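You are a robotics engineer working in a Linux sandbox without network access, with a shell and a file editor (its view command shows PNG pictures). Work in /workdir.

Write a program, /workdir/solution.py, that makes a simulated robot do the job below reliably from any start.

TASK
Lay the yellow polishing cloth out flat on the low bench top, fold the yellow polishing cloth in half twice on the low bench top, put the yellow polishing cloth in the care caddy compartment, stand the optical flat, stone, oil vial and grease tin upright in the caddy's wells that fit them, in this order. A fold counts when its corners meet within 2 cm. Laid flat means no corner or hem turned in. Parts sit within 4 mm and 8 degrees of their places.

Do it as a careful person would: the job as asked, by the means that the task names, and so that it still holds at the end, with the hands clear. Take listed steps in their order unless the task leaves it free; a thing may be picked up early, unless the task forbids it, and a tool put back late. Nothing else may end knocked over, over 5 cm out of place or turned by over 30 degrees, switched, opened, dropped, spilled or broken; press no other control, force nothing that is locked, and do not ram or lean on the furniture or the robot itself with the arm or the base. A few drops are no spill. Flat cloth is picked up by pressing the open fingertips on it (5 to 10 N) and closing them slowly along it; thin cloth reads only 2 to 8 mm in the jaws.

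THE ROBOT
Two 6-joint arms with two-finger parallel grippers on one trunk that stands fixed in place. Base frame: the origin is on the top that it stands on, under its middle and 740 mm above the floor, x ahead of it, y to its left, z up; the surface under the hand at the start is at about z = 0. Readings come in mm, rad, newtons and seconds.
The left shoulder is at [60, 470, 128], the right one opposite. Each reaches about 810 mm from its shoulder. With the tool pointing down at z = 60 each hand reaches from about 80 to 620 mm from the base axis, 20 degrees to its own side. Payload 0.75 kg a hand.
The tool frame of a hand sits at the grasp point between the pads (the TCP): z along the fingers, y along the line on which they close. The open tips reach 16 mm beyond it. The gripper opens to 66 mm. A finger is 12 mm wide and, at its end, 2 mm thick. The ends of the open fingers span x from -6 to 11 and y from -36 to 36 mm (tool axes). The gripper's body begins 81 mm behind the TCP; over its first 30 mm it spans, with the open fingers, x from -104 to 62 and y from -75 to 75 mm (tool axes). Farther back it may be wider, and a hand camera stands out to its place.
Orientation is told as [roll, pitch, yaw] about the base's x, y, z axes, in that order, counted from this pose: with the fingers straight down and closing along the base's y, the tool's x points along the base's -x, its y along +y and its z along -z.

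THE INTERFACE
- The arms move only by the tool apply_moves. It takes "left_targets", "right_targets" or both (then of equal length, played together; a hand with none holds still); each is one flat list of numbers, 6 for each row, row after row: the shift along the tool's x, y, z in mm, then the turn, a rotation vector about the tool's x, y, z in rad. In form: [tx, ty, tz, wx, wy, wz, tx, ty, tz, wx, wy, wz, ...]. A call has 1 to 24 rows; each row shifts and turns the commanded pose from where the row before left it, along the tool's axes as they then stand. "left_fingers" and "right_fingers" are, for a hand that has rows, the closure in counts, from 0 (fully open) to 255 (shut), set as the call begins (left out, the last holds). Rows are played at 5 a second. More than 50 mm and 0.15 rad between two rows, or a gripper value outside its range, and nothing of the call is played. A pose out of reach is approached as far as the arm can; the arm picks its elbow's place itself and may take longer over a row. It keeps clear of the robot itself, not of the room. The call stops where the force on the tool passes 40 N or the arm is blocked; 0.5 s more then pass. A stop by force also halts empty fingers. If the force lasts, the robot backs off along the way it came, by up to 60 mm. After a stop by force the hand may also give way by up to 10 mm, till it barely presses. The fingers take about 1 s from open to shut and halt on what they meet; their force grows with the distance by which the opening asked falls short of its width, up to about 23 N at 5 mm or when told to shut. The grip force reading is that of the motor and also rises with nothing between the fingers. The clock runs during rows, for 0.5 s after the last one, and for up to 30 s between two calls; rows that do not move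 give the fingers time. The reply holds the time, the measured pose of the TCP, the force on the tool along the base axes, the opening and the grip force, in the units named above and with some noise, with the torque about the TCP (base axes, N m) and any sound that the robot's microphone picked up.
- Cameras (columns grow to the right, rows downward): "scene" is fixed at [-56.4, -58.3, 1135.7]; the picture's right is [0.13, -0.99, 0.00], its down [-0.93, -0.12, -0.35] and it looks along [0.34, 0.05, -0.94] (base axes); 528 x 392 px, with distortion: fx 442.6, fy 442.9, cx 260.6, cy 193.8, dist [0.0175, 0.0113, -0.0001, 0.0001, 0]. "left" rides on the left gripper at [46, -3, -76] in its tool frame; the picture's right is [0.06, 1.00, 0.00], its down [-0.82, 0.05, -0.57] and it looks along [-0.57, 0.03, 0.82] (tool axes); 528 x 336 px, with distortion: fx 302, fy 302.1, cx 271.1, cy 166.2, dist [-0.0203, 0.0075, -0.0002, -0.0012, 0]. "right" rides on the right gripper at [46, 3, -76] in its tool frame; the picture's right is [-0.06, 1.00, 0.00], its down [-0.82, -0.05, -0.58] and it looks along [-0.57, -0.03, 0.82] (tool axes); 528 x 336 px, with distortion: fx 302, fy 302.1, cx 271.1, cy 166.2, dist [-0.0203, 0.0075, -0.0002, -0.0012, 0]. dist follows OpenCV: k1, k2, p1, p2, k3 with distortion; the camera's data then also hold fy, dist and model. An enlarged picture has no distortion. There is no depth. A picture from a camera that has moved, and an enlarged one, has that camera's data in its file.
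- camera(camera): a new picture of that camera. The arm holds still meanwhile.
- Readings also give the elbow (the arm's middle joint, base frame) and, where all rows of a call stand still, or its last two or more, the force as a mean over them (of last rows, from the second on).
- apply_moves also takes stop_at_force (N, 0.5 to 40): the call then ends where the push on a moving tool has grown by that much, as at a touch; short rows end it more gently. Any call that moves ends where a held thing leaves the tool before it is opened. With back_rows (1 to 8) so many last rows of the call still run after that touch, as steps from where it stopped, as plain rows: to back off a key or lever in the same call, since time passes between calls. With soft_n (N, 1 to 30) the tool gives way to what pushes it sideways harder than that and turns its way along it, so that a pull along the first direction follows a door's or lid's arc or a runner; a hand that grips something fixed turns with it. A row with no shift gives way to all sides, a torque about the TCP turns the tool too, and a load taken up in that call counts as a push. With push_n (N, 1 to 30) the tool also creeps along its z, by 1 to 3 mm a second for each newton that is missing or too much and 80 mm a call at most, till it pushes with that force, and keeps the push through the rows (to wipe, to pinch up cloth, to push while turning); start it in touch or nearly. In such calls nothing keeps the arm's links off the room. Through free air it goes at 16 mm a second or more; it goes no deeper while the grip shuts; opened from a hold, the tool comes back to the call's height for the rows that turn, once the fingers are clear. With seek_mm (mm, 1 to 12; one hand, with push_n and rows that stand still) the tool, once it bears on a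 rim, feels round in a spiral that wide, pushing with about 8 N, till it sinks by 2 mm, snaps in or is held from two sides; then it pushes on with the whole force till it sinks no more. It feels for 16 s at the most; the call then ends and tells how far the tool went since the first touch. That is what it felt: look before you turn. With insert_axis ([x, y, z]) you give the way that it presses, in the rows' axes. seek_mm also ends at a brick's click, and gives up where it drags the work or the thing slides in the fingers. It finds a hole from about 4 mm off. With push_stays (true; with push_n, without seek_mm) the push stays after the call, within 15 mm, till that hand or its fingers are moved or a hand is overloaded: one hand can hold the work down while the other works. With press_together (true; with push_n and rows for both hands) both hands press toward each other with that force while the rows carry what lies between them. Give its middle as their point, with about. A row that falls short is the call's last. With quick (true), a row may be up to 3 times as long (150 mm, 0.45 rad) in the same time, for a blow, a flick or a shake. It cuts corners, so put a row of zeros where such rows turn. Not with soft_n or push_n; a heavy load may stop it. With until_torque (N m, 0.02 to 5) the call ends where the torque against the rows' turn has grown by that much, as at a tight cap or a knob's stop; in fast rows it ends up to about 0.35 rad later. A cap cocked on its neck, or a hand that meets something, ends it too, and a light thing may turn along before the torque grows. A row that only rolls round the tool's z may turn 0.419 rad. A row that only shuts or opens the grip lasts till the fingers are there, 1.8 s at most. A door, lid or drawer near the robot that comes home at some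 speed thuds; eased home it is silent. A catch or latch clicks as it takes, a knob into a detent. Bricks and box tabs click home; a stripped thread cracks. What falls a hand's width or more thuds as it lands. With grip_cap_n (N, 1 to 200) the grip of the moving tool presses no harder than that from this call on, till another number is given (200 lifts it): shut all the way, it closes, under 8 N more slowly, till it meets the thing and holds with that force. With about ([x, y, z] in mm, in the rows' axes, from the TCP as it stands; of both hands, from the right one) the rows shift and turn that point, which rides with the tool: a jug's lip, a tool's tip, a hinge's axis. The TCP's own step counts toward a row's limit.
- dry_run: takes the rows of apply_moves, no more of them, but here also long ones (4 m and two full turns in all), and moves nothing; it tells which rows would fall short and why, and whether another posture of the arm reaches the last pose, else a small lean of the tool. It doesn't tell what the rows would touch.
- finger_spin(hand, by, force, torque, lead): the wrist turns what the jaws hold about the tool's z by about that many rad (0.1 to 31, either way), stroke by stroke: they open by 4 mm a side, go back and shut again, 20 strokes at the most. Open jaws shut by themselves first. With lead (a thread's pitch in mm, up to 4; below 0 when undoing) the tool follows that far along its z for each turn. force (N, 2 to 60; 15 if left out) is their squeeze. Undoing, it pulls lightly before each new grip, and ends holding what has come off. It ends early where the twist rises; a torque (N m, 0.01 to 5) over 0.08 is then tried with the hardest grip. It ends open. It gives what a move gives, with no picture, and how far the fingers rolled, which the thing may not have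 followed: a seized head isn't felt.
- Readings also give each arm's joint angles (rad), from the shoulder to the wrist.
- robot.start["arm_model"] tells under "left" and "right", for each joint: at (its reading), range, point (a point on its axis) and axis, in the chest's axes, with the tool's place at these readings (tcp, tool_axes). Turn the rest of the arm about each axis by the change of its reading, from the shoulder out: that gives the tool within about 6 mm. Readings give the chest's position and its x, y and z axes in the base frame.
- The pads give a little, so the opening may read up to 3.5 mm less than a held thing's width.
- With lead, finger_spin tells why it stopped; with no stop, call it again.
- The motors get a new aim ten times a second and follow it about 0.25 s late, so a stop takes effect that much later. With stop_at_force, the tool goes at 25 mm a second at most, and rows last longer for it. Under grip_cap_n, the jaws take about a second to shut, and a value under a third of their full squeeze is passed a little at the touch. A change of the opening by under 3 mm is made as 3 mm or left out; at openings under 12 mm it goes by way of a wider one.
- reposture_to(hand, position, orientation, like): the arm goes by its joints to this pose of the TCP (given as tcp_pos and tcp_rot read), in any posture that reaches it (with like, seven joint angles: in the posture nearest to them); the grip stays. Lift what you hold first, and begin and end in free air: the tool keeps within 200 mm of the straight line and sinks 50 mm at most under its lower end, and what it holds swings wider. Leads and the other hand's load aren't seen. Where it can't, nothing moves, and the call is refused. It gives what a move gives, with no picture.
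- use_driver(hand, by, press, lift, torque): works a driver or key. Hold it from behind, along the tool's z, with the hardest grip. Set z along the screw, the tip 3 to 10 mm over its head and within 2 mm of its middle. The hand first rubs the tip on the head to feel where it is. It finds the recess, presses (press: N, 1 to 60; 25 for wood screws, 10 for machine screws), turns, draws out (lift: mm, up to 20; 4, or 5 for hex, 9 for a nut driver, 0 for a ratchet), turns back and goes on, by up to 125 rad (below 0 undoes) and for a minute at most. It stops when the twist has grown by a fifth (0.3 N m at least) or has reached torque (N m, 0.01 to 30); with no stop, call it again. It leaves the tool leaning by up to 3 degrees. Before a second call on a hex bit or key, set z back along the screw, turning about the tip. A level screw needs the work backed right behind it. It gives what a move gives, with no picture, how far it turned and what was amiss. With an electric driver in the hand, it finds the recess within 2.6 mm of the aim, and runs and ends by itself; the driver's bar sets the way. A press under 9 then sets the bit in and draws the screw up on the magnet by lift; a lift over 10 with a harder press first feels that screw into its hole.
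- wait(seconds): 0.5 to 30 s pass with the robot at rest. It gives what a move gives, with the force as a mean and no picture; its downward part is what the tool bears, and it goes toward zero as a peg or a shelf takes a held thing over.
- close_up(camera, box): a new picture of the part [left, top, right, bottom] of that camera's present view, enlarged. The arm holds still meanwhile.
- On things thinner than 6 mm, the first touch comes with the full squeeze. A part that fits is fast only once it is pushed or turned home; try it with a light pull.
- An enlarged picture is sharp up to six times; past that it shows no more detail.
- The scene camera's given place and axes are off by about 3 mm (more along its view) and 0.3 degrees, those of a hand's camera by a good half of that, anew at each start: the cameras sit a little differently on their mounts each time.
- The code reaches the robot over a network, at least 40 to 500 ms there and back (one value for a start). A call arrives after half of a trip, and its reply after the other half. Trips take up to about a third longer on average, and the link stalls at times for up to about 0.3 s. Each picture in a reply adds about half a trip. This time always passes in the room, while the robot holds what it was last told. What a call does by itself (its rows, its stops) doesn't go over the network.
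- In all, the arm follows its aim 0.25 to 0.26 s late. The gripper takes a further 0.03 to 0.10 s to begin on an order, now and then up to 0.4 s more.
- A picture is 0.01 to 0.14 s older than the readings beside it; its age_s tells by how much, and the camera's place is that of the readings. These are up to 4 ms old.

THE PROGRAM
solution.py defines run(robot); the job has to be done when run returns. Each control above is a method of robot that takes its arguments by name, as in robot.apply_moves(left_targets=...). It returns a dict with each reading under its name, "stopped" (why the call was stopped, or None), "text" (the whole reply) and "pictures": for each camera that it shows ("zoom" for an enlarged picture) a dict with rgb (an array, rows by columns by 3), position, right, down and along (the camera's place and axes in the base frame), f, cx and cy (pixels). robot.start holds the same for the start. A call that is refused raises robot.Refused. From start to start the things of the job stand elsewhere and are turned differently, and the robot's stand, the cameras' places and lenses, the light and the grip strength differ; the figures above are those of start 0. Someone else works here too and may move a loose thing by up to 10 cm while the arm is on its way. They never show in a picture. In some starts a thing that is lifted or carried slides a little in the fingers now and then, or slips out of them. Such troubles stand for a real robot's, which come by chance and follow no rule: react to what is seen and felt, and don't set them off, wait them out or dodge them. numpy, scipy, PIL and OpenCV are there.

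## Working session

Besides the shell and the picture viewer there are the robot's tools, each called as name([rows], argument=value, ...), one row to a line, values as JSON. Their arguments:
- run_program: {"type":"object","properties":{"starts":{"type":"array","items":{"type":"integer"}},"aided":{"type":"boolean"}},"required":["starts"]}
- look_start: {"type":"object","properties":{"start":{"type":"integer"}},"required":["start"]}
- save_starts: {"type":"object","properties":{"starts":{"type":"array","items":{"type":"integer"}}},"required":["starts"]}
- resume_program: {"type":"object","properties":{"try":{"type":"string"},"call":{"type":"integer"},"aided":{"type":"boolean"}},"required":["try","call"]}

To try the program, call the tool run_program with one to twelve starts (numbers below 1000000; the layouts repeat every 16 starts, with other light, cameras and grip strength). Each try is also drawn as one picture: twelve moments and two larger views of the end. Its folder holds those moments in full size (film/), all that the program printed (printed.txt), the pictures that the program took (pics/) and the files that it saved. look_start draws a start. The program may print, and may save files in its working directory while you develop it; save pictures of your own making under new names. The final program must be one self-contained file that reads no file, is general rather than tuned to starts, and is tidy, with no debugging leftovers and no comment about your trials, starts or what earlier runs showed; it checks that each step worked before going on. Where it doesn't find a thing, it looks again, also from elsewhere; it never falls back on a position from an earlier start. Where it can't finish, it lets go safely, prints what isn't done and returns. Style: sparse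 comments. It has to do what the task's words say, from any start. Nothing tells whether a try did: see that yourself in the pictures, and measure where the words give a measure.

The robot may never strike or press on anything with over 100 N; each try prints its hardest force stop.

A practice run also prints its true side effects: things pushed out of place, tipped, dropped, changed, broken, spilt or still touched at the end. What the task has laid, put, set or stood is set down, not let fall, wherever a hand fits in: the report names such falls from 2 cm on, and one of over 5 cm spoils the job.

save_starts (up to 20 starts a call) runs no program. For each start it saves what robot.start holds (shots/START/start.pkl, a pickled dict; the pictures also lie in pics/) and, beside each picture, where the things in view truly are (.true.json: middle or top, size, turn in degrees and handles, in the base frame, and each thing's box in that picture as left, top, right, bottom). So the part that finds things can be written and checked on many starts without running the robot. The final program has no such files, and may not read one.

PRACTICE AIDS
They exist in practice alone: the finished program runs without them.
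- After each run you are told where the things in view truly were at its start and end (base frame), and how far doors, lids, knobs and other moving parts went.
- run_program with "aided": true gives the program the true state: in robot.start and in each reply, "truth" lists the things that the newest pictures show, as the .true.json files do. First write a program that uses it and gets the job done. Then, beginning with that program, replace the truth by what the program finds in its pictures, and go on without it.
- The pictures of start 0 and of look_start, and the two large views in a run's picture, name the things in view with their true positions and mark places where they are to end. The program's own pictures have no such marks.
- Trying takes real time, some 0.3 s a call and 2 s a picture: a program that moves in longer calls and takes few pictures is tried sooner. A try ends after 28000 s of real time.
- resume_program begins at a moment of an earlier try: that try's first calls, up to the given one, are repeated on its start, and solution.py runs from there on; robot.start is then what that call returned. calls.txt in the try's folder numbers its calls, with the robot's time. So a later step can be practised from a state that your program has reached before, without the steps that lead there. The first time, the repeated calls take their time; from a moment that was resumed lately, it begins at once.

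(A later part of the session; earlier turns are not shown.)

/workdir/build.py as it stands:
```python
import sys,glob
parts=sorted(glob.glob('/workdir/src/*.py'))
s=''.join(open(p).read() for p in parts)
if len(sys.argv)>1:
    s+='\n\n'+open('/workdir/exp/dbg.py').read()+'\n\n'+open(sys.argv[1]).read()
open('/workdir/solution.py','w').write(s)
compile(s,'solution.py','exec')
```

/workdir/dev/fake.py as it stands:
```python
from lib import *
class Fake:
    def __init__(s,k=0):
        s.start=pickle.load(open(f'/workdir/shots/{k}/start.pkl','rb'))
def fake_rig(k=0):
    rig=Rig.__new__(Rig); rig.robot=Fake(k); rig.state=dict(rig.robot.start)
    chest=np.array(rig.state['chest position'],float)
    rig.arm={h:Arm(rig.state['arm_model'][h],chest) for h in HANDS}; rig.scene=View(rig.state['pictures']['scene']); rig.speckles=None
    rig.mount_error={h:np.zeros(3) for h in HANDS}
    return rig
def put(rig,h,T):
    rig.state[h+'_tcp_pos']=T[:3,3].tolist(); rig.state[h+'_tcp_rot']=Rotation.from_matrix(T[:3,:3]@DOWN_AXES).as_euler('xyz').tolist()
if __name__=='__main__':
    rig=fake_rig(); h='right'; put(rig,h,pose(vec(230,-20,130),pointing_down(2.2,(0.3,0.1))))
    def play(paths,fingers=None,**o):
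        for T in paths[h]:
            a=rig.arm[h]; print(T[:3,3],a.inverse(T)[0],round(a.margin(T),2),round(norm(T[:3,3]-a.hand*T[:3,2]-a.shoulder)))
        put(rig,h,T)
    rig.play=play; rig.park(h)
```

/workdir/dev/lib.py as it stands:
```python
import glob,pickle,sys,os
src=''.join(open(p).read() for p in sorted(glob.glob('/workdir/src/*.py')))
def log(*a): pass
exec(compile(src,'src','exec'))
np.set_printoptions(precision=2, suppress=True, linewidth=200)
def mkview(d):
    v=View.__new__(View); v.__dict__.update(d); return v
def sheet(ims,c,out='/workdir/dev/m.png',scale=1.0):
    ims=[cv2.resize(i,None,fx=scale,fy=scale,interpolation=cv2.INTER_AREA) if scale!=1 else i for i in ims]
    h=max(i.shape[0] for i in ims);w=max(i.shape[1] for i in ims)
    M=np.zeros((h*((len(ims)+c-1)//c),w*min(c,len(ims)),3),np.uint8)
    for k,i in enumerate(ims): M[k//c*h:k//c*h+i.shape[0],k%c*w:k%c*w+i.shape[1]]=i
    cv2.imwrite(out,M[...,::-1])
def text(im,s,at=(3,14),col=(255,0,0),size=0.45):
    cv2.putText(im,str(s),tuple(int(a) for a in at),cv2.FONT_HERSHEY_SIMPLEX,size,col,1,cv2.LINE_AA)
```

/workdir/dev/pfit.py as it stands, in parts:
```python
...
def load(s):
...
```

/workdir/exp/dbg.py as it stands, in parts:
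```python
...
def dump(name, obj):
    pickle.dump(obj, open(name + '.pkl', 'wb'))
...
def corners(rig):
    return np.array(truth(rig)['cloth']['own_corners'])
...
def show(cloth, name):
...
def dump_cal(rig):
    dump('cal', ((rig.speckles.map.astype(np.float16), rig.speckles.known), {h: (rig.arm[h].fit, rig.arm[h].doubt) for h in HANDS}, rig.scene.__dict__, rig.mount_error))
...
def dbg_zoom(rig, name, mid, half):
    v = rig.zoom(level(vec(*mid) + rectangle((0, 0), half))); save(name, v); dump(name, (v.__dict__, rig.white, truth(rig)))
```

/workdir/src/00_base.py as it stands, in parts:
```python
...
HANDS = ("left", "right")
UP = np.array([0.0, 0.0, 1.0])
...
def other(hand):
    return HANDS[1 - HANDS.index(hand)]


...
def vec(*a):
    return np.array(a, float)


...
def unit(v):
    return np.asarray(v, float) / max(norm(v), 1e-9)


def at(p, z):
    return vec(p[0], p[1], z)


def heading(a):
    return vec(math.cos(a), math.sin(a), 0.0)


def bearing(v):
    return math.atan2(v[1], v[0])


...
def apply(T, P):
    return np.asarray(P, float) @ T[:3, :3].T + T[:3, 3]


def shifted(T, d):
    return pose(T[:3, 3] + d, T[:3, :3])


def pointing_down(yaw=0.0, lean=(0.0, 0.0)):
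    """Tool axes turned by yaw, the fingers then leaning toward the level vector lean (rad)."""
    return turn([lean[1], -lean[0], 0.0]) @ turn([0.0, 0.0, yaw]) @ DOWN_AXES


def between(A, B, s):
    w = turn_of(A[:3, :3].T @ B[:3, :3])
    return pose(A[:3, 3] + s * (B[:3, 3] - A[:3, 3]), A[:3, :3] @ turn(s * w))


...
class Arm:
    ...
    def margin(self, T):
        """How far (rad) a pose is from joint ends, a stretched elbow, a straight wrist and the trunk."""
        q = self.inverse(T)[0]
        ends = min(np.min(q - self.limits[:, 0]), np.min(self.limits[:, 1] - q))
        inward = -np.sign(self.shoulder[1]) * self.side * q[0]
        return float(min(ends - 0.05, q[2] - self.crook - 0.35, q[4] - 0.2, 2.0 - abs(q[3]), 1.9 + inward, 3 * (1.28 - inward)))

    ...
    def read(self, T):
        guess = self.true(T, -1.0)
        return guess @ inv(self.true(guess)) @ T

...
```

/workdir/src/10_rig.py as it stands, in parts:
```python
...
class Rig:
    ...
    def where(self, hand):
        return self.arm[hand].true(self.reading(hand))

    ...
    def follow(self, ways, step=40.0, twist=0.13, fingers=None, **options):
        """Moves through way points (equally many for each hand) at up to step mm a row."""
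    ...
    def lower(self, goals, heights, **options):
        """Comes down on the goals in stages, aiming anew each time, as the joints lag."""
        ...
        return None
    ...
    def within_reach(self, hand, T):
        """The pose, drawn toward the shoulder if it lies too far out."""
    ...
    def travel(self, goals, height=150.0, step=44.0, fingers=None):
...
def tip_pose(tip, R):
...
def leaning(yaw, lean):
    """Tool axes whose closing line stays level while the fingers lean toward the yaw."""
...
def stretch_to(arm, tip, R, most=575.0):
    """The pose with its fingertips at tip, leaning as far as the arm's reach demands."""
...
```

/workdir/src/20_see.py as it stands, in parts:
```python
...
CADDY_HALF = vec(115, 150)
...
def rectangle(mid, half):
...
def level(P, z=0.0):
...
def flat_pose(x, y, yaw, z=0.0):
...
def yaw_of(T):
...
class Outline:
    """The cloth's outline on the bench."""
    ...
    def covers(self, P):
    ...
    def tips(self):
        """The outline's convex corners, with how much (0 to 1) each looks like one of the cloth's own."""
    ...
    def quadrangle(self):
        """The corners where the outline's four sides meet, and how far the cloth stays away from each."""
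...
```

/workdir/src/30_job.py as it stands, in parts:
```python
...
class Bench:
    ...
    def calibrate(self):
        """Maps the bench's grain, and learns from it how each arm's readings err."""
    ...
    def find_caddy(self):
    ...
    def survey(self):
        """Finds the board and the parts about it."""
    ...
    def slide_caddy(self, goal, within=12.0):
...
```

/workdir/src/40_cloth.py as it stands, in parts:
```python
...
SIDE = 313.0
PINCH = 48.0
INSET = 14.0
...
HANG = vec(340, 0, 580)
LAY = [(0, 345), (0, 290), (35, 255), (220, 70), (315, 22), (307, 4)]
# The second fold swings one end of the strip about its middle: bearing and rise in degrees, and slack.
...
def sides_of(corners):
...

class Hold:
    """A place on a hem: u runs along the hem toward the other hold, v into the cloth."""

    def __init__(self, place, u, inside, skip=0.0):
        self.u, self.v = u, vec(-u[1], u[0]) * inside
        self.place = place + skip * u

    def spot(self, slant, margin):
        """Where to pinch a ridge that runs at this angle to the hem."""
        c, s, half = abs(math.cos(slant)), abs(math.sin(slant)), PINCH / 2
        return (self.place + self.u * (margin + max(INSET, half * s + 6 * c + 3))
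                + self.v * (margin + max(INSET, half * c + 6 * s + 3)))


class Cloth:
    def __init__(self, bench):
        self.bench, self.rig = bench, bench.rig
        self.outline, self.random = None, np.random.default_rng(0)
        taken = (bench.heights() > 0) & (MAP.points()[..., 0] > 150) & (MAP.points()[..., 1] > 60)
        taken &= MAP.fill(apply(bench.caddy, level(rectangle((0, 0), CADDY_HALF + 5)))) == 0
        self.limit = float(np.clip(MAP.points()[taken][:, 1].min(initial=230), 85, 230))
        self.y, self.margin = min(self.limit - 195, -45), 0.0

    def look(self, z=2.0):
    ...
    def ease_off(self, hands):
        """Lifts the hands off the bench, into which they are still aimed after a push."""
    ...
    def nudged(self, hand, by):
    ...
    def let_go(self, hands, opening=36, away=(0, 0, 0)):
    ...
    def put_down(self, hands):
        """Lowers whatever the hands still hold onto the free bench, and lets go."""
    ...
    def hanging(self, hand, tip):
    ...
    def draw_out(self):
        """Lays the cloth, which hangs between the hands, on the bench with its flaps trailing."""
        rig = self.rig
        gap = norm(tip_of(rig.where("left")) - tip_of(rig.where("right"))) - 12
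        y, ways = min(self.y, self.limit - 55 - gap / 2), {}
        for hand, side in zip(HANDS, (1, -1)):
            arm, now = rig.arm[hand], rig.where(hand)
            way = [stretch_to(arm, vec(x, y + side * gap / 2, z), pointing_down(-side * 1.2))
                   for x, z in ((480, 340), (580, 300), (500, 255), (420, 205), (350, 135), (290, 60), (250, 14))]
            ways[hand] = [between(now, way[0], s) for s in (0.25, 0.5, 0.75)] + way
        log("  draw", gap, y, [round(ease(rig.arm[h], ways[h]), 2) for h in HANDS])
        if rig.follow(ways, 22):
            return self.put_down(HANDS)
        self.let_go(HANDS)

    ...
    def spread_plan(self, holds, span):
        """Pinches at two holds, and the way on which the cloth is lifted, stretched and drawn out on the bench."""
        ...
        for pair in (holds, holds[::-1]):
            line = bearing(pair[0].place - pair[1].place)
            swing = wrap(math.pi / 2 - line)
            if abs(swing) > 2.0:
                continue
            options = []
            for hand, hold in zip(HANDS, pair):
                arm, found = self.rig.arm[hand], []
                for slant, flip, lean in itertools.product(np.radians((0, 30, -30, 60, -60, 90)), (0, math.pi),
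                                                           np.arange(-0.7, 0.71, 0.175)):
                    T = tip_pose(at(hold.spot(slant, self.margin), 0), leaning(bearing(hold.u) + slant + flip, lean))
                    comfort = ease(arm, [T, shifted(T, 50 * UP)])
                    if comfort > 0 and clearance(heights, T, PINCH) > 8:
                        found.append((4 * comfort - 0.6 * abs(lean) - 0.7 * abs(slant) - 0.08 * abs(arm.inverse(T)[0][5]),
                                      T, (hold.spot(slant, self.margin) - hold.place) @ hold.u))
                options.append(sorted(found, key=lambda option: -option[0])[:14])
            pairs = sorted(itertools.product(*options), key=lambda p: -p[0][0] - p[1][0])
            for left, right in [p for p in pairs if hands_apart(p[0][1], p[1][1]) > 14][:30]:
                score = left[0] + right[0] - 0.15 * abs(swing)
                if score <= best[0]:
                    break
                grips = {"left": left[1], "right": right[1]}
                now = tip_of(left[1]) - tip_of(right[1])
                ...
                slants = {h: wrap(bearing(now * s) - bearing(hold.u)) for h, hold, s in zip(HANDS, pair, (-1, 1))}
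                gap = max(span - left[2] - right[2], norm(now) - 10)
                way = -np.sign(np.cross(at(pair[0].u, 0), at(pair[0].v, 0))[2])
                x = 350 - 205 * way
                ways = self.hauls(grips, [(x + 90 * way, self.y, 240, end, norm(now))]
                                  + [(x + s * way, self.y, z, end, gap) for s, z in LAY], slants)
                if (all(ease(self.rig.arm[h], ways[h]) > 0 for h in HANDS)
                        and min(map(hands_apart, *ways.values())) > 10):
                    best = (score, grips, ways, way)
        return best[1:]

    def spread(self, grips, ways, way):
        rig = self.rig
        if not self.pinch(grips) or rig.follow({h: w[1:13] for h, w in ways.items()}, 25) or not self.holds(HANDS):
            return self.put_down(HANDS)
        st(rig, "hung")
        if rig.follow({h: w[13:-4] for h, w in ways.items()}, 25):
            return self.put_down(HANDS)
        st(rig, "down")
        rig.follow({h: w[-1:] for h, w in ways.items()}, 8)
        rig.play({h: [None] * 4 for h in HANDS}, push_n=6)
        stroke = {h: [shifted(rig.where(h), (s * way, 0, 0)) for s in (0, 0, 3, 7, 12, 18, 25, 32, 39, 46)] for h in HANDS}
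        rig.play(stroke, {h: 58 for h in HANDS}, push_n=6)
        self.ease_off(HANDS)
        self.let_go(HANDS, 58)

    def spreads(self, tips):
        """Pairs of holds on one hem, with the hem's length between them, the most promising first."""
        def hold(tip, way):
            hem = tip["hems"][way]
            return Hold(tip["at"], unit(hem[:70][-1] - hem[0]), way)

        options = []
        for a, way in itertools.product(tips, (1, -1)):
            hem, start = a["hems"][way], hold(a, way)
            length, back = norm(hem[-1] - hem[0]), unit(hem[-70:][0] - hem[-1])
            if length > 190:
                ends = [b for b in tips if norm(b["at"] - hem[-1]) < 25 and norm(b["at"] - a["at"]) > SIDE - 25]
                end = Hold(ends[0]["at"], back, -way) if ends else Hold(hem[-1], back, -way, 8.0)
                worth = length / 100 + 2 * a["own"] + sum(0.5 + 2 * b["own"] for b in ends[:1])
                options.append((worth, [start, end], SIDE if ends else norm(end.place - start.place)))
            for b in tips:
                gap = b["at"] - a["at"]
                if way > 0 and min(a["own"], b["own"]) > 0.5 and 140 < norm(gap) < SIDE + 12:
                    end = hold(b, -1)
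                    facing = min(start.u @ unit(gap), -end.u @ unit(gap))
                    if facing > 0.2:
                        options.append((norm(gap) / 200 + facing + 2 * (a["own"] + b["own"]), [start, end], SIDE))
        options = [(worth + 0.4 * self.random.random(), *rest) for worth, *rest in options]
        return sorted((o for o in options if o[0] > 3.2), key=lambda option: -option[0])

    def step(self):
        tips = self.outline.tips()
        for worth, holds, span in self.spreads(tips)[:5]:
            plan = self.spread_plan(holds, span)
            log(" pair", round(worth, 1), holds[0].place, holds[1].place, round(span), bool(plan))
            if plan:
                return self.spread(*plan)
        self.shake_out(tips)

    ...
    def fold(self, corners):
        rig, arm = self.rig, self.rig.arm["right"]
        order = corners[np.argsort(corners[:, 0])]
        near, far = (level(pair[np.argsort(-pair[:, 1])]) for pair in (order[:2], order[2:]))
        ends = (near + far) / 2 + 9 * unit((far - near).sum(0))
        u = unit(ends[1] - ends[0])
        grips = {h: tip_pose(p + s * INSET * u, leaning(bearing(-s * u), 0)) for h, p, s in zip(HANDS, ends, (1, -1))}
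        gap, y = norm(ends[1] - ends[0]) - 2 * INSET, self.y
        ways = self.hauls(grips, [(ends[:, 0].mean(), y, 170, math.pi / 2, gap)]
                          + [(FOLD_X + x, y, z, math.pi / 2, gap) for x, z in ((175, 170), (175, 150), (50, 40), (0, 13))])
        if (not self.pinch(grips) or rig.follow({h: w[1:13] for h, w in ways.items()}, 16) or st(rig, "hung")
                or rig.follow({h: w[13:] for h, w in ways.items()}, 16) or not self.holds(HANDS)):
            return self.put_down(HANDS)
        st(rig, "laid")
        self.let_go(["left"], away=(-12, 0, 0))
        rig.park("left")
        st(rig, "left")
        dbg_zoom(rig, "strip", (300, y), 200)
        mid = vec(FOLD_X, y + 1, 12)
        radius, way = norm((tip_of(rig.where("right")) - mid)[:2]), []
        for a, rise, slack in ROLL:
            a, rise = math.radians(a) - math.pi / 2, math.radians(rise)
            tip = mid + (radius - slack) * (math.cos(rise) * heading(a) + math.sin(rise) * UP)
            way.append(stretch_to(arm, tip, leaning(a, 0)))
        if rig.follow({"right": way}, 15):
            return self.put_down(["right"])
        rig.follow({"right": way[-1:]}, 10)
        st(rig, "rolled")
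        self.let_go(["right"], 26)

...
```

View /workdir/dev/m.png

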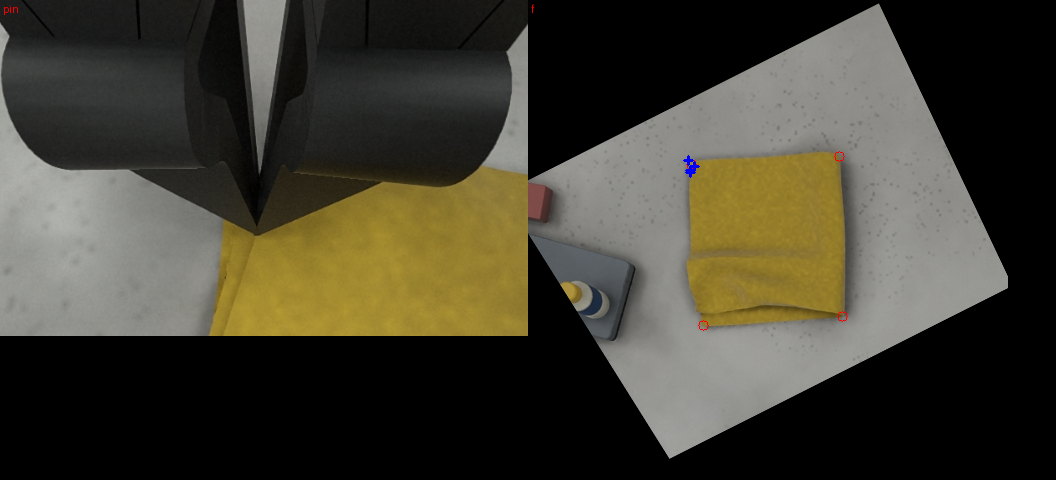

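```bash
cd /workdir
python3 - <<'E'
p='src/40_cloth.py'; s=open(p).read()
def rep(a,b):
    global s
    assert s.count(a)==1,(s.count(a),a)
    s=s.replace(a,b)
rep("LAY = [(0, 345), (0, 290), (35, 255), (220, 70), (315, 22), (307, 4)]",
    "LAY = [(-25, 335), (-25, 282), (95, 238), (245, 75), (325, 22), (317, 4)]\nDRAW = [(60, 350), (0, 300), (90, 262), (220, 200), (320, 100), (395, 14)]")
a=s.index("class Hold:"); b=s.index("class Cloth:")
s=s[:a]+'''class Hold:
    """A place on a hem: u runs along the hem toward the other hold, v into the cloth."""

    def __init__(self, place, u, inside, skip=0.0):
        self.u, self.v = u, vec(-u[1], u[0]) * inside
        self.place = place + skip * u

    def spot(self, outline, slant, margin):
        """Where to pinch a ridge that runs at this angle to the hem, with both fingers on the cloth."""
        c, s, half = abs(math.cos(slant)), abs(math.sin(slant)), PINCH / 2
        margin += 16 * s * c
        first = (self.place + self.u * (margin + max(INSET, half * s + 6 * c + 3))
                 + self.v * (margin + max(INSET, half * c + 6 * s + 3)))
        across = heading(bearing(self.u) + slant + math.pi / 2)[:2]
        for along, inward in sorted(itertools.product(range(0, 50, 4), (0, 3, 6)), key=lambda d: d[0] + 3 * d[1]):
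            spot = first + along * self.u + inward * self.v
            if outline.covers(spot + np.outer((-1, 0, 1), across * (half + 2))).all():
                return spot
        return None


'''+s[b:]
rep("""                    T = tip_pose(at(hold.spot(slant, self.margin), 0), leaning(bearing(hold.u) + slant + flip, lean))
""","""                    if spots[slant] is None:
                        continue
                    T = tip_pose(at(spots[slant], 0), leaning(bearing(hold.u) + slant + flip, lean))
""")
rep("""                for slant, flip, lean in itertools.product(np.radians((0, 30, -30, 60, -60, 90)), (0, math.pi),
                                                           np.arange(-0.7, 0.71, 0.175)):
""","""                spots = {s: hold.spot(self.outline, s, self.margin) for s in np.radians((0, 30, -30, 60, -60, 90))}
                for slant, flip, lean in itertools.product(spots, (0, math.pi), np.arange(-0.7, 0.71, 0.175)):
""")
rep("T, (hold.spot(slant, self.margin) - hold.place) @ hold.u))","T, (spots[slant] - hold.place) @ hold.u, slant, lean))")
rep("                    best = (score, grips, ways, way)\n","                    best = (score, grips, ways, way)\n                    self.info = (np.degrees([left[3], right[3]]), np.array([left[4], right[4]]), way, np.degrees(swing).round())\n")
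rep("""        stroke = {h: [shifted(rig.where(h), (s * way, 0, 0)) for s in (0, 0, 3, 7, 12, 18, 25, 32, 39, 46)] for h in HANDS}
""","""        stroke = {h: [self.nudged(h, (s * way, 0, 0)) for s in (0, 0, 3, 7, 12, 18, 24, 30)] for h in HANDS}
""")
rep("""        self.let_go(HANDS, 58)

""","""        self.let_go(HANDS, 58)
        self.drawn = way

    def smooth(self, corners, way):
        \"\"\"Strokes the hem that was held outward with the shut fingertips, to draw out the pinches' ridge.\"\"\"
        rig, order = self.rig, corners[np.argsort(way * corners[:, 0])]
        lead, out = order[2:][np.argsort(-order[2:, 1])], at(unit(order[2:].sum(0) - order[:2].sum(0)), 0)
        u = unit(at(lead[1] - lead[0], 0))
        goals = {h: shifted(stretch_to(rig.arm[h], at(p, 0) + 40 * s * u + 28 * out, leaning(bearing(-s * u), 0)), -40 * out)
                 for h, p, s in zip(HANDS, lead, (1, -1))}
        rig.travel({h: shifted(T, 40 * UP) for h, T in goals.items()}, 130, fingers={h: 0 for h in HANDS})
        rig.lower(goals, (18, 7))
        rig.play({h: [None] * 5 for h in HANDS}, push_n=7)
        rig.follow({h: [self.nudged(h, 40 * out)] for h in HANDS}, 8, push_n=7)
        self.ease_off(HANDS)
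        self.let_go(HANDS, 0)

""")
rep("self.y, self.margin = min(self.limit - 195, -45), 0.0","self.y, self.margin, self.way, self.drawn = min(self.limit - 195, -45), 0.0, 1, 0")
rep("""        y, ways = min(self.y, self.limit - 55 - gap / 2), {}
""","""        y, ways, self.way = min(self.y, self.limit - 55 - gap / 2), {}, -self.way
""")
rep("""            way = [stretch_to(arm, vec(x, y + side * gap / 2, z), pointing_down(-side * 1.2))
                   for x, z in ((480, 340), (580, 300), (500, 255), (420, 205), (350, 135), (290, 60), (250, 14))]
""","""            way = [stretch_to(arm, vec(360 + self.way * (s - 230), y + side * gap / 2, z), pointing_down(-side * 1.2))
                   for s, z in DRAW]
""")
rep("""            ways[hand] = [between(now, way[0], s) for s in (0.25, 0.5, 0.75)] + way
        log("  draw", gap, y,""","""            ways[hand] = [rig.within_reach(hand, between(now, way[0], s)) for s in (0.25, 0.5, 0.75)] + way
        log("  draw", self.way, gap, y,""")
rep("""                return self.spread(*plan)
""","""                log("  plan", self.info, self.margin)
                return self.spread(*plan)
""")
rep("ends = (near + far) / 2 + 9 * unit((far - near).sum(0))","ends = (near + far) / 2 + self.bias * unit((far - near).sum(0))")
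rep("self.let_go([\"right\"], 26)","self.let_go([\"right\"], 26, away=(-45, 0, 0))")
open(p,'w').write(s)
E
cat > dev/cplan4.py <<'E'
from fake import *
import lib
lib.log=print; lib.dbg_low=lambda *a:None
rig=fake_rig(); b=Bench(rig); b.caddy=flat_pose(400,-500,0); c=Cloth(b)
def play(paths,fingers=None,**o):
    if all(p[0] is not None for p in paths.values()):
        print('  ',{k:round(min(rig.arm[k].margin(T) for T in p),2) for k,p in paths.items()},round(min(map(hands_apart,*paths.values()))))
        for k,p in paths.items(): put(rig,k,p[-1])
rig.play=play
for c.y in (-45,-110):
  for h in HANDS:
    t=other(h); inward=-np.sign(rig.arm[t].shoulder[1])
    for z in (275,275,170,170):
        put(rig,h,c.hanging(h,HANG)); put(rig,t,tip_pose(at(HANG,z),leaning(inward*1.83,1.45))); c.let_go=lambda *a:None
        c.draw_out()
E
cd dev && python3 cplan4.py
```

```text
  draw -1 293.0 -45 [0.09, 0.11]
   {'left': 0.18, 'right': 0.29} 40
  draw 1 293.0 -45 [0.08, 0.08]
   {'left': 0.16, 'right': 0.15} 40
  draw -1 398.0 -45 [0.11, 0.11]
   {'left': 0.31, 'right': 0.31} 145
  draw 1 398.0 -45 [0.09, 0.08]
   {'left': 0.18, 'right': 0.17} 145
  draw -1 293.0 -45 [0.09, 0.11]
   {'left': 0.18, 'right': 0.29} 40
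  draw 1 293.0 -45 [0.08, 0.08]
   {'left': 0.16, 'right': 0.15} 40
  draw -1 398.0 -45 [0.11, 0.11]
   {'left': 0.31, 'right': 0.31} 145
  draw 1 398.0 -45 [0.09, 0.08]
   {'left': 0.18, 'right': 0.17} 145
  draw -1 293.0 -110 [0.09, 0.11]
   {'left': 0.18, 'right': 0.3} 40
  draw 1 293.0 -110 [0.08, 0.08]
   {'left': 0.15, 'right': 0.15} 45
  draw -1 398.0 -110 [0.08, 0.11]
   {'left': 0.15, 'right': 0.29} 145
  draw 1 398.0 -110 [0.08, 0.08]
   {'left': 0.16, 'right': 0.17} 145
  draw -1 293.0 -110 [0.09, 0.11]
   {'left': 0.18, 'right': 0.3} 40
  draw 1 293.0 -110 [0.08, 0.08]
   {'left': 0.15, 'right': 0.15} 45
  draw -1 398.0 -110 [0.08, 0.11]
   {'left': 0.15, 'right': 0.29} 145
  draw 1 398.0 -110 [0.08, 0.08]
   {'left': 0.16, 'right': 0.17} 145
```

```bash
cd /workdir && sed -i 's/at(p, 0) + 40 \* s \* u + 28 \* out, leaning(bearing(-s \* u), 0)/at(p, 0) + 30 * s * u + 28 * out, leaning(bearing(s * u), 0)/' src/40_cloth.py && cat > dev/cplan5.py <<'E'
from fake import *
from multiprocessing import Pool
import time
def one(f):
    run=os.path.dirname(f); rig=fake_rig(); b=Bench(rig)
    home,b.caddy,b.board,b.parts,y=pickle.load(open(run+'/bench.pkl','rb')); c=Cloth(b)
    d,w,T=pickle.load(open(f,'rb')); c.outline=Outline(mkview(d)); t=time.time()
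    opts=c.spreads(c.outline.tips())[:5]; res=''
    for worth,holds,span in opts:
        p=c.spread_plan(holds,span); res+=' %.1f/%d%s'%(worth,span,'+' if p else '-')
        if p: res+=str(c.info[0].round()); break
    return '%s %.2f%s'%(f[-16:-4].split('t')[-1],T['cloth']['lies_open'],res)
if __name__=='__main__':
    fs=[f for f in sorted(glob.glob('/workdir/runs/%s_*/c0[1-9].pkl'%sys.argv[1]))]
    with Pool(2) as p: print(' | '.join(p.map(one,fs)))
E
cd dev && time python3 cplan5.py 060 | sed 's/  */ /g; s/\. / /g; s/\.\]/]/g; s/\[ /[/g'
```

```text
0/c01 0.40 4.6/272+[0 0] | 0/c02 0.70 5.3/313+[60 0] | 0/c03 0.70 6.0/313+[60 0] | 0/c04 0.33 | 0/c05 0.46 | 0/c06 0.48 3.6/267+[0 0] | 0/c07 0.87 7.3/313- 7.3/313- 6.0/313- 5.5/313+[0 0] | 1/c01 0.44 | 1/c02 0.49 6.2/313+[0 0] | 1/c03 0.73 5.5/313+[-60 0] | 1/c04 0.77 | 1/c05 0.44 | 1/c06 0.45 | 1/c07 0.35 | 10/c01 0.38 5.3/313- 4.2/220- 4.1/209+[0 0] | 10/c02 0.49 6.2/313+[0 0] | 10/c03 0.95 7.7/313+[0 -30] | 10/c04 0.33 5.3/313+[-60 0] | 10/c05 0.26 | 10/c06 0.41 5.3/313- | 10/c07 0.86 5.5/313+[0 0] | 11/c01 0.34 | 11/c02 0.47 | 11/c03 0.43 | 11/c04 0.41 | 11/c05 0.42 | 11/c06 0.44 | 11/c07 0.21 | 2/c01 0.49 6.0/313- 4.8/266+[0 0] | 2/c02 0.90 7.2/313+[-60 0] | 2/c03 0.95 7.3/313+[0 0] | 2/c04 0.98 7.4/313+[0 0] | 3/c01 0.38 | 3/c02 0.48 6.1/313- 5.9/313- 4.2/208+[0 0] | 3/c03 0.48 6.4/313- 6.1/313- 4.0/199- | 3/c04 0.42 | 3/c05 0.33 4.9/313- 4.1/313- 3.8/313- | 3/c06 0.40 5.7/313+[0 0] | 3/c07 0.96 7.2/313+[0 0] | 4/c01 0.33 5.0/313+[0 -30] | 4/c02 0.32 5.3/313+[0 -30] | 4/c03 0.81 7.5/313+[0 0] | 4/c04 0.90 7.5/313+[0 0] | 4/c05 0.83 4.6/272+[-30 0] | 4/c06 0.93 7.0/313+[0 0] | 4/c07 0.97 7.4/313+[0 0] | 5/c01 0.43 6.2/313+[0 0] | 5/c02 0.89 7.7/313+[0 0] | 5/c03 0.93 7.5/313+[0 0] | 5/c04 0.92 7.2/313+[0 0] | 5/c05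 0.95 7.5/313+[0 0] | 5/c06 0.92 7.3/313+[0 0] | 5/c07 0.92 7.1/313+[0 0] | 6/c01 0.43 5.4/313+[0 0] | 6/c02 0.95 7.3/313- 7.2/313- 6.9/313+[0 0] | 6/c03 0.95 7.1/313- 7.1/313- 6.9/313+[0 0] | 7/c01 0.49 6.4/313+[0 0] | 7/c02 0.92 7.6/313+[0 0] | 7/c03 0.97 7.6/313+[0 0] | 7/c04 0.91 5.0/278+[0 0] | 7/c05 0.95 7.7/313+[0 0] | 7/c06 0.99 7.6/313+[0 -60] | 7/c07 0.93 7.3/313+[0 0] | 8/c01 0.52 6.1/313+[0 0] | 8/c02 0.51 6.0/313- 5.7/313- 4.8/313- | 8/c03 0.49 3.6/217- | 8/c04 0.36 4.7/313+[0 0] | 8/c05 0.97 7.5/313+[0 0] | 8/c06 0.97 7.1/313+[0 0] | 8/c07 0.96 7.3/313+[0 0] | 9/c01 0.38 | 9/c02 0.57 7.3/313+[0 0] | 9/c03 0.92 7.5/313+[0 0] | 9/c04 1.00 7.7/313+[0 0]
real	0m13.080s
user	0m24.723s
sys	0m0.274s
```

```bash
cd /workdir && python3 - <<'E'
p='src/40_cloth.py'; s=open(p).read()
s=s.replace("if o[0] > 3.2)","if o[0] > 4.2 - 2.5 * self.outline.area / SIDE ** 2)")
s=s.replace('dbg_zoom(rig, "strip", (300, y), 200)','dbg_zoom(rig, "strip%d" % rig.calls, (300, y), 200)')
open(p,'w').write(s)
E
cat > exp/e46.py <<'E'
def aside(bench, cloth):
    T = bench.caddy
    top = apply(T, level(rectangle((0, 0), CADDY_HALF)))[:, 1].max() - T[1, 3]
    return flat_pose(np.clip(T[0, 3], 380, 410), min(T[1, 3], cloth.limit - 500 - top), yaw_of(T))

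def run(robot):
    rig = Rig(robot); bench = Bench(rig)
    bench.calibrate()
    home = bench.find_caddy()
    bench.survey()
    cloth = Cloth(bench); rng = np.random.default_rng(int(abs(home[0, 3]) * 1000))
    bench.slide_caddy(aside(bench, cloth)); dump_cal(rig)
    dump('bench', (home, bench.caddy, bench.board, bench.parts, cloth.y))
    k = 0
    while rig.state['time_s'] < 800:
        try:
            sh = cloth.look(); show(cloth, 'c%02d' % k); k += 1
            corners, gaps = sh.quadrangle(); sides = sides_of(corners)
            log('   quad', sides, gaps)
            drawn, cloth.drawn = cloth.drawn, 0
            if sides.min() > 306 and gaps.max() < 8.5 and sides.max() < 325:
                cloth.bias = rng.uniform(-5, 3); log(' fold bias', round(cloth.bias, 1))
                cloth.fold(corners)
                sh = cloth.look(4); show(cloth, 'f%02d' % k)
            elif drawn and sides.min() > 275 and sides.max() < 325 and gaps.max() < 12:
                log(' smooth'); cloth.smooth(corners, drawn)
            else:
                cloth.step()
        except Failed as e:
            log('FAILED', e); print('FAILED', e)
            try: cloth.put_down(HANDS)
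            except Failed: return
E
python3 build.py exp/e46.py
```

```text
(no output)
```

run_program(starts=[0,1,3,4,5,6,8,11,12,13,14,15], aided=true)

```text
start 0: the program ran to its end; ended at 813 s after 399 calls; force stops 0; side effects: none; picture: runs/063_start0/film.png
truly, at the start (base frame, mm): yellow polishing cloth middle [420.0, 336.0, 20.0], its own corners [[476.0, 338.0, 1.0], [420.0, 444.0, 16.0], [404.0, 343.0, 84.0], [357.0, 239.0, 1.0]], 24% lying open; low bench top top [230.0, -200.0, 0.0], turned 90.0 degrees; care caddy compartment top [417.0, -125.0, 5.0], turned 161.0 degrees; wooden care caddy middle [405.0, -158.0, 11.0], turned 161.0 degrees; round optical flat middle [302.0, 496.0, 34.0], turned -50.0 degrees; red deburring stone middle [232.0, 338.0, 35.0], turned 44.0 degrees; small oil vial middle [245.0, 252.0, 54.0], turned 174.0 degrees; small grease tin middle [267.0, 402.0, 36.0], turned 88.0 degrees; grey care kit board middle [266.0, 375.0, 9.0], turned 88.0 degrees
truly, at the end (base frame, mm): yellow polishing cloth middle [258.0, -32.0, 8.0], its own corners [[353.0, -19.0, 1.0], [215.0, 101.0, 1.0], [365.0, -19.0, 2.0], [193.0, -185.0, 1.0]], 48% lying open; low bench top top [230.0, -200.0, 0.0], turned 90.0 degrees; care caddy compartment top [417.0, -417.0, 5.0], turned 160.0 degrees; wooden care caddy middle [405.0, -450.0, 11.0], turned 160.0 degrees; round optical flat middle [302.0, 496.0, 34.0], turned -50.0 degrees; small grease tin middle [267.0, 402.0, 36.0], turned 88.0 degrees; grey care kit board middle [266.0, 375.0, 9.0], turned 88.0 degrees

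start 1: the program ran to its end; ended at 814 s after 363 calls; force stops 0; side effects: none; picture: runs/063_start1/film.png
truly, at the start (base frame, mm): yellow polishing cloth middle [495.0, 391.0, 22.0], its own corners [[538.0, 412.0, 1.0], [456.0, 480.0, 1.0], [553.0, 392.0, 1.0], [508.0, 238.0, 1.0]], 21% lying open; low bench top top [230.0, -200.0, 0.0], turned 90.0 degrees; care caddy compartment top [440.0, -223.0, 5.0], turned 6.0 degrees; wooden care caddy middle [436.0, -189.0, 11.0], turned 6.0 degrees; round optical flat middle [223.0, 482.0, 34.0], turned -4.0 degrees; red deburring stone middle [230.0, 322.0, 35.0], turned -124.0 degrees; small oil vial middle [331.0, 261.0, 14.0], turned -89.0 degrees; small grease tin middle [342.0, 400.0, 18.0], turned -89.0 degrees; grey care kit board middle [256.0, 375.0, 9.0], turned 89.0 degrees
truly, at the end (base frame, mm): yellow polishing cloth middle [249.0, -64.0, 7.0], its own corners [[395.0, -42.0, 1.0], [186.0, 137.0, 1.0], [387.0, -100.0, 11.0], [177.0, -264.0, 1.0]], 50% lying open; low bench top top [230.0, -200.0, 0.0], turned 90.0 degrees; care caddy compartment top [412.0, -476.0, 5.0], turned 7.0 degrees; wooden care caddy middle [407.0, -441.0, 11.0], turned 7.0 degrees; round optical flat middle [223.0, 482.0, 34.0], turned -4.0 degrees; red deburring stone middle [230.0, 322.0, 35.0], turned -124.0 degrees; small oil vial middle [331.0, 261.0, 14.0], turned -89.0 degrees; small grease tin middle [342.0, 400.0, 18.0], turned -89.0 degrees; grey care kit board middle [256.0, 375.0, 9.0], turned 89.0 degrees

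start 3: the program ran to its end; ended at 836 s after 431 calls; force stops 1, the hardest at 40 N; side effects: none; picture: runs/063_start3/film.png
truly, at the start (base frame, mm): yellow polishing cloth middle [539.0, 371.0, 20.0], its own corners [[598.0, 403.0, 3.0], [514.0, 431.0, 1.0], [492.0, 428.0, 34.0], [562.0, 249.0, 1.0]], 24% lying open; low bench top top [280.0, -200.0, 0.0], turned 90.0 degrees; care caddy compartment top [460.0, -242.0, 5.0], turned 10.0 degrees; wooden care caddy middle [454.0, -208.0, 11.0], turned 10.0 degrees; round optical flat middle [344.0, 466.0, 34.0], turned 7.0 degrees; red deburring stone middle [331.0, 397.0, 35.0], turned 177.0 degrees; small oil vial middle [162.0, 305.0, 14.0], turned 67.0 degrees; small grease tin middle [323.0, 237.0, 18.0], turned -112.0 degrees; grey care kit board middle [288.0, 359.0, 9.0], turned 68.0 degrees
truly, at the end (base frame, mm): yellow polishing cloth middle [465.0, -49.0, 9.0], its own corners [[535.0, 157.0, 4.0], [382.0, -70.0, 1.0], [538.0, -233.0, 15.0], [397.0, -62.0, 1.0]], 37% lying open; low bench top top [280.0, -200.0, 0.0], turned 90.0 degrees; care caddy compartment top [421.0, -496.0, 5.0], turned 10.0 degrees; wooden care caddy middle [415.0, -462.0, 11.0], turned 10.0 degrees; red deburring stone middle [331.0, 397.0, 35.0], turned 177.0 degrees; small oil vial middle [162.0, 305.0, 14.0], turned 67.0 degrees; small grease tin middle [323.0, 237.0, 18.0], turned -112.0 degrees; grey care kit board middle [288.0, 359.0, 9.0], turned 68.0 degrees

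start 4: the program ran to its end; ended at 826 s after 412 calls; force stops 0; side effects: none; picture: runs/063_start4/film.png
truly, at the start (base frame, mm): yellow polishing cloth middle [447.0, 386.0, 19.0], its own corners [[493.0, 380.0, 1.0], [451.0, 470.0, 1.0], [510.0, 340.0, 1.0], [386.0, 249.0, 1.0]], 22% lying open; low bench top top [180.0, -150.0, 0.0], turned 90.0 degrees; care caddy compartment top [344.0, -243.0, 5.0], turned -13.0 degrees; wooden care caddy middle [352.0, -209.0, 11.0], turned -13.0 degrees; round optical flat middle [231.0, 529.0, 22.0], turned -2.0 degrees; red deburring stone middle [124.0, 329.0, 17.0], turned 177.0 degrees; small oil vial middle [206.0, 187.0, 14.0], turned 173.0 degrees; small grease tin middle [226.0, 366.0, 36.0], turned 158.0 degrees; grey care kit board middle [194.0, 357.0, 9.0], turned 81.0 degrees
truly, at the end (base frame, mm): yellow polishing cloth middle [420.0, -53.0, 7.0], its own corners [[511.0, -176.0, 1.0], [511.0, 122.0, 16.0], [517.0, -139.0, 1.0], [222.0, -122.0, 15.0]], 48% lying open; low bench top top [180.0, -150.0, 0.0], turned 90.0 degrees; care caddy compartment top [375.0, -552.0, 5.0], turned -12.0 degrees; wooden care caddy middle [383.0, -518.0, 11.0], turned -12.0 degrees; round optical flat middle [231.0, 529.0, 22.0], turned -2.0 degrees; red deburring stone middle [124.0, 329.0, 17.0], turned 177.0 degrees; small oil vial middle [206.0, 187.0, 14.0], turned 173.0 degrees; small grease tin middle [226.0, 366.0, 36.0], turned 158.0 degrees; grey care kit board middle [194.0, 357.0, 9.0], turned 81.0 degrees

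start 5: the program ran to its end; ended at 827 s after 387 calls; force stops 0; side effects: none; picture: runs/063_start5/film.png
truly, at the start (base frame, mm): yellow polishing cloth middle [487.0, 410.0, 19.0], its own corners [[534.0, 423.0, 1.0], [481.0, 524.0, 1.0], [548.0, 390.0, 8.0], [447.0, 286.0, 1.0]], 21% lying open; low bench top top [230.0, -200.0, 0.0], turned 90.0 degrees; care caddy compartment top [359.0, -232.0, 5.0], turned -152.0 degrees; wooden care caddy middle [375.0, -263.0, 11.0], turned -152.0 degrees; round optical flat middle [297.0, 409.0, 25.0], turned 175.0 degrees; red deburring stone middle [246.0, 251.0, 9.0], turned 9.0 degrees; small oil vial middle [178.0, 307.0, 54.0], turned 43.0 degrees; small grease tin middle [205.0, 390.0, 36.0], turned 99.0 degrees; grey care kit board middle [218.0, 356.0, 9.0], turned 70.0 degrees
truly, at the end (base frame, mm): yellow polishing cloth middle [359.0, -33.0, 3.0], its own corners [[506.0, -198.0, 3.0], [214.0, -158.0, 1.0], [223.0, 133.0, 1.0], [510.0, 107.0, 1.0]], 92% lying open; low bench top top [230.0, -200.0, 0.0], turned 90.0 degrees; wooden care caddy middle [374.0, -464.0, 11.0], turned -152.0 degrees; round optical flat middle [297.0, 409.0, 25.0], turned 175.0 degrees; red deburring stone middle [246.0, 251.0, 9.0], turned 9.0 degrees; small oil vial middle [178.0, 307.0, 54.0], turned 43.0 degrees; small grease tin middle [205.0, 390.0, 36.0], turned 99.0 degrees; grey care kit board middle [218.0, 356.0, 9.0], turned 70.0 degrees

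start 6: the program ran to its end; ended at 826 s after 398 calls; force stops 0; side effects: none; picture: runs/063_start6/film.png
truly, at the start (base frame, mm): yellow polishing cloth middle [459.0, 325.0, 19.0], its own corners [[507.0, 325.0, 1.0], [454.0, 419.0, 1.0], [518.0, 327.0, 14.0], [424.0, 189.0, 1.0]], 21% lying open; low bench top top [230.0, -200.0, 0.0], turned 90.0 degrees; care caddy compartment top [388.0, -300.0, 5.0], turned -84.0 degrees; wooden care caddy middle [423.0, -296.0, 11.0], turned -84.0 degrees; round optical flat middle [293.0, 235.0, 34.0], turned 90.0 degrees; red deburring stone middle [229.0, 221.0, 35.0], turned -28.0 degrees; small oil vial middle [217.0, 145.0, 14.0], turned -70.0 degrees; small grease tin middle [269.0, 310.0, 36.0], turned 144.0 degrees; grey care kit board middle [251.0, 276.0, 9.0], turned 110.0 degrees
truly, at the end (base frame, mm): yellow polishing cloth middle [299.0, 10.0, 6.0], its own corners [[373.0, 80.0, 3.0], [352.0, 62.0, 26.0], [357.0, 106.0, 1.0], [379.0, 66.0, 8.0]], 27% lying open; low bench top top [230.0, -200.0, 0.0], turned 90.0 degrees; care caddy compartment top [377.0, -522.0, 5.0], turned -83.0 degrees; wooden care caddy middle [412.0, -517.0, 11.0], turned -83.0 degrees; round optical flat middle [293.0, 235.0, 34.0], turned 90.0 degrees; red deburring stone middle [229.0, 221.0, 35.0], turned -28.0 degrees; small oil vial middle [217.0, 145.0, 14.0], turned -70.0 degrees; small grease tin middle [269.0, 310.0, 36.0], turned 144.0 degrees

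start 8: the program ran to its end; ended at 832 s after 422 calls; force stops 0; side effects: none; picture: runs/063_start8/film.png
truly, at the start (base frame, mm): yellow polishing cloth middle [527.0, 373.0, 22.0], its own corners [[572.0, 365.0, 1.0], [553.0, 469.0, 1.0], [581.0, 357.0, 1.0], [474.0, 273.0, 1.0]], 21% lying open; low bench top top [230.0, -200.0, 0.0], turned 90.0 degrees; care caddy compartment top [439.0, -254.0, 5.0], turned 20.0 degrees; wooden care caddy middle [427.0, -221.0, 11.0], turned 20.0 degrees; round optical flat middle [241.0, 474.0, 34.0], turned 18.0 degrees; red deburring stone middle [242.0, 312.0, 35.0], turned 78.0 degrees; small oil vial middle [303.0, 415.0, 54.0], turned 60.0 degrees; small grease tin middle [247.0, 367.0, 36.0], turned 119.0 degrees; grey care kit board middle [249.0, 346.0, 9.0], turned 78.0 degrees
truly, at the end (base frame, mm): yellow polishing cloth middle [227.0, -41.0, 14.0], its own corners [[263.0, 7.0, 33.0], [226.0, 134.0, 1.0], [217.0, 35.0, 11.0], [168.0, -226.0, 1.0]], 29% lying open; low bench top top [230.0, -200.0, 0.0], turned 90.0 degrees; care caddy compartment top [422.0, -501.0, 5.0], turned 20.0 degrees; wooden care caddy middle [410.0, -468.0, 11.0], turned 20.0 degrees; round optical flat middle [241.0, 474.0, 34.0], turned 18.0 degrees; red deburring stone middle [242.0, 312.0, 35.0], turned 78.0 degrees; small oil vial middle [303.0, 415.0, 54.0], turned 60.0 degrees; small grease tin middle [247.0, 367.0, 36.0], turned 119.0 degrees; grey care kit board middle [249.0, 346.0, 9.0], turned 78.0 degrees
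FAILED the right hand cannot reach [159. 106. 140.]
FAILED the right hand cannot reach [159. 106. 140.]

start 11: the program ran to its end; ended at 808 s after 419 calls; force stops 0; side effects: none; picture: runs/063_start11/film.png
truly, at the start (base frame, mm): yellow polishing cloth middle [522.0, 449.0, 20.0], its own corners [[570.0, 465.0, 1.0], [501.0, 567.0, 1.0], [591.0, 447.0, 1.0], [498.0, 327.0, 1.0]], 21% lying open; low bench top top [230.0, -150.0, 0.0], turned 90.0 degrees; care caddy compartment top [347.0, -239.0, 5.0], turned -73.0 degrees; wooden care caddy middle [381.0, -229.0, 11.0], turned -73.0 degrees; round optical flat middle [204.0, 520.0, 22.0], turned -155.0 degrees; red deburring stone middle [325.0, 322.0, 9.0], turned 34.0 degrees; small oil vial middle [229.0, 326.0, 54.0], turned 146.0 degrees; small grease tin middle [256.0, 382.0, 36.0], turned 87.0 degrees; grey care kit board middle [255.0, 354.0, 9.0], turned 87.0 degrees
truly, at the end (base frame, mm): yellow polishing cloth middle [294.0, -57.0, 2.0], its own corners [[442.0, 96.0, 17.0], [136.0, 95.0, 6.0], [142.0, -215.0, 1.0], [443.0, -206.0, 18.0]], 99% lying open; low bench top top [230.0, -150.0, 0.0], turned 90.0 degrees; care caddy compartment top [347.0, -445.0, 5.0], turned -73.0 degrees; wooden care caddy middle [381.0, -435.0, 11.0], turned -73.0 degrees; round optical flat middle [204.0, 520.0, 22.0], turned -155.0 degrees; red deburring stone middle [325.0, 322.0, 9.0], turned 34.0 degrees; small oil vial middle [229.0, 326.0, 54.0], turned 146.0 degrees; small grease tin middle [256.0, 382.0, 36.0], turned 87.0 degrees; grey care kit board middle [255.0, 354.0, 9.0], turned 87.0 degrees

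start 12: the program ran to its end; ended at 847 s after 456 calls; force stops 0; side effects: none; picture: runs/063_start12/film.png
truly, at the start (base frame, mm): yellow polishing cloth middle [537.0, 314.0, 21.0], its own corners [[583.0, 315.0, 1.0], [539.0, 408.0, 1.0], [586.0, 314.0, 78.0], [463.0, 174.0, 1.0]], 22% lying open; low bench top top [280.0, -200.0, 0.0], turned 90.0 degrees; care caddy compartment top [452.0, -345.0, 5.0], turned 11.0 degrees; wooden care caddy middle [445.0, -310.0, 11.0], turned 11.0 degrees; round optical flat middle [390.0, 338.0, 22.0], turned -69.0 degrees; red deburring stone middle [284.0, 301.0, 35.0], turned 160.0 degrees; small oil vial middle [398.0, 271.0, 14.0], turned -76.0 degrees; small grease tin middle [293.0, 377.0, 36.0], turned 104.0 degrees; grey care kit board middle [300.0, 350.0, 9.0], turned 104.0 degrees
truly, at the end (base frame, mm): yellow polishing cloth middle [277.0, -44.0, 9.0], its own corners [[371.0, -48.0, 28.0], [194.0, 147.0, 13.0], [434.0, -49.0, 1.0], [187.0, -232.0, 22.0]], 47% lying open; care caddy compartment top [418.0, -488.0, 5.0], turned 11.0 degrees; wooden care caddy middle [411.0, -453.0, 11.0], turned 11.0 degrees; round optical flat middle [390.0, 338.0, 22.0], turned -69.0 degrees; small oil vial middle [398.0, 271.0, 14.0], turned -76.0 degrees; small grease tin middle [293.0, 377.0, 36.0], turned 104.0 degrees; grey care kit board middle [300.0, 350.0, 9.0], turned 104.0 degrees
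FAILED the left hand cannot reach [ 84.  93. 140.]

start 13: the program ran to its end; ended at 245 s after 170 calls; force stops 0; side effects: ck cloth is still touched; picture: runs/063_start13/film.png
truly, at the start (base frame, mm): yellow polishing cloth middle [487.0, 368.0, 18.0], its own corners [[530.0, 388.0, 1.0], [440.0, 444.0, 1.0], [528.0, 427.0, 6.0], [465.0, 230.0, 1.0]], 22% lying open; low bench top top [230.0, -200.0, 0.0], turned 90.0 degrees; care caddy compartment top [374.0, -143.0, 5.0], turned -127.0 degrees; wooden care caddy middle [402.0, -163.0, 11.0], turned -127.0 degrees; round optical flat middle [306.0, 417.0, 22.0], turned 101.0 degrees; red deburring stone middle [194.0, 228.0, 9.0], turned 41.0 degrees; small oil vial middle [338.0, 328.0, 14.0], turned -78.0 degrees; small grease tin middle [213.0, 377.0, 36.0], turned 155.0 degrees; grey care kit board middle [253.0, 295.0, 9.0], turned 101.0 degrees
truly, at the end (base frame, mm): yellow polishing cloth middle [351.0, -72.0, 449.0], its own corners [[328.0, -115.0, 539.0], [323.0, -123.0, 549.0], [303.0, -104.0, 335.0], [306.0, -118.0, 318.0]], 13% lying open; low bench top top [230.0, -200.0, 0.0], turned 90.0 degrees; wooden care caddy middle [401.0, -523.0, 11.0], turned -126.0 degrees; round optical flat middle [306.0, 417.0, 22.0], turned 101.0 degrees; red deburring stone middle [194.0, 228.0, 9.0], turned 41.0 degrees; small oil vial middle [338.0, 328.0, 14.0], turned -78.0 degrees; small grease tin middle [213.0, 377.0, 36.0], turned 155.0 degrees
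FAILED the left hand cannot reach [281. 174. 224.]

start 14: the program ran to its end; ended at 860 s after 398 calls; force stops 0; side effects: none; picture: runs/063_start14/film.png
truly, at the start (base frame, mm): yellow polishing cloth middle [510.0, 432.0, 19.0], its own corners [[554.0, 440.0, 1.0], [471.0, 527.0, 1.0], [574.0, 477.0, 1.0], [492.0, 295.0, 1.0]], 21% lying open; low bench top top [230.0, -200.0, 0.0], turned 90.0 degrees; care caddy compartment top [348.0, -220.0, 5.0], turned -33.0 degrees; wooden care caddy middle [367.0, -191.0, 11.0], turned -33.0 degrees; round optical flat middle [320.0, 498.0, 22.0], turned 98.0 degrees; red deburring stone middle [282.0, 308.0, 35.0], turned -95.0 degrees; small oil vial middle [341.0, 416.0, 14.0], turned 97.0 degrees; small grease tin middle [218.0, 475.0, 36.0], turned -42.0 degrees; grey care kit board middle [252.0, 386.0, 9.0], turned 99.0 degrees
truly, at the end (base frame, mm): yellow polishing cloth middle [328.0, -68.0, 2.0], its own corners [[490.0, 80.0, 1.0], [467.0, -231.0, 6.0], [178.0, -219.0, 3.0], [191.0, 77.0, 1.0]], 96% lying open; low bench top top [230.0, -200.0, 0.0], turned 90.0 degrees; care caddy compartment top [367.0, -493.0, 5.0], turned -33.0 degrees; wooden care caddy middle [386.0, -464.0, 11.0], turned -33.0 degrees; round optical flat middle [320.0, 498.0, 22.0], turned 98.0 degrees; small oil vial middle [341.0, 416.0, 14.0], turned 97.0 degrees; grey care kit board middle [252.0, 386.0, 9.0], turned 99.0 degrees

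start 15: the program ran to its end; ended at 876 s after 432 calls; force stops 0; side effects: none; picture: runs/063_start15/film.png
truly, at the start (base frame, mm): yellow polishing cloth middle [471.0, 363.0, 21.0], its own corners [[527.0, 377.0, 1.0], [456.0, 460.0, 1.0], [549.0, 370.0, 1.0], [431.0, 242.0, 1.0]], 22% lying open; low bench top top [230.0, -150.0, 0.0], turned 90.0 degrees; care caddy compartment top [361.0, -55.0, 5.0], turned -134.0 degrees; wooden care caddy middle [386.0, -79.0, 11.0], turned -134.0 degrees; round optical flat middle [224.0, 499.0, 34.0], turned 51.0 degrees; red deburring stone middle [260.0, 285.0, 35.0], turned 176.0 degrees; small oil vial middle [327.0, 460.0, 14.0], turned 82.0 degrees; small grease tin middle [313.0, 383.0, 18.0], turned -98.0 degrees; grey care kit board middle [230.0, 388.0, 9.0], turned 86.0 degrees
truly, at the end (base frame, mm): yellow polishing cloth middle [333.0, 24.0, 18.0], its own corners [[191.0, 80.0, 1.0], [377.0, -89.0, 5.0], [340.0, -30.0, 5.0], [264.0, 57.0, 1.0]], 23% lying open; low bench top top [230.0, -150.0, 0.0], turned 90.0 degrees; care caddy compartment top [348.0, -446.0, 5.0], turned -131.0 degrees; wooden care caddy middle [374.0, -469.0, 11.0], turned -131.0 degrees; round optical flat middle [224.0, 499.0, 34.0], turned 51.0 degrees; red deburring stone middle [260.0, 285.0, 35.0], turned 176.0 degrees; small oil vial middle [327.0, 460.0, 14.0], turned 82.0 degrees; small grease tin middle [313.0, 383.0, 18.0], turned -98.0 degrees
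```

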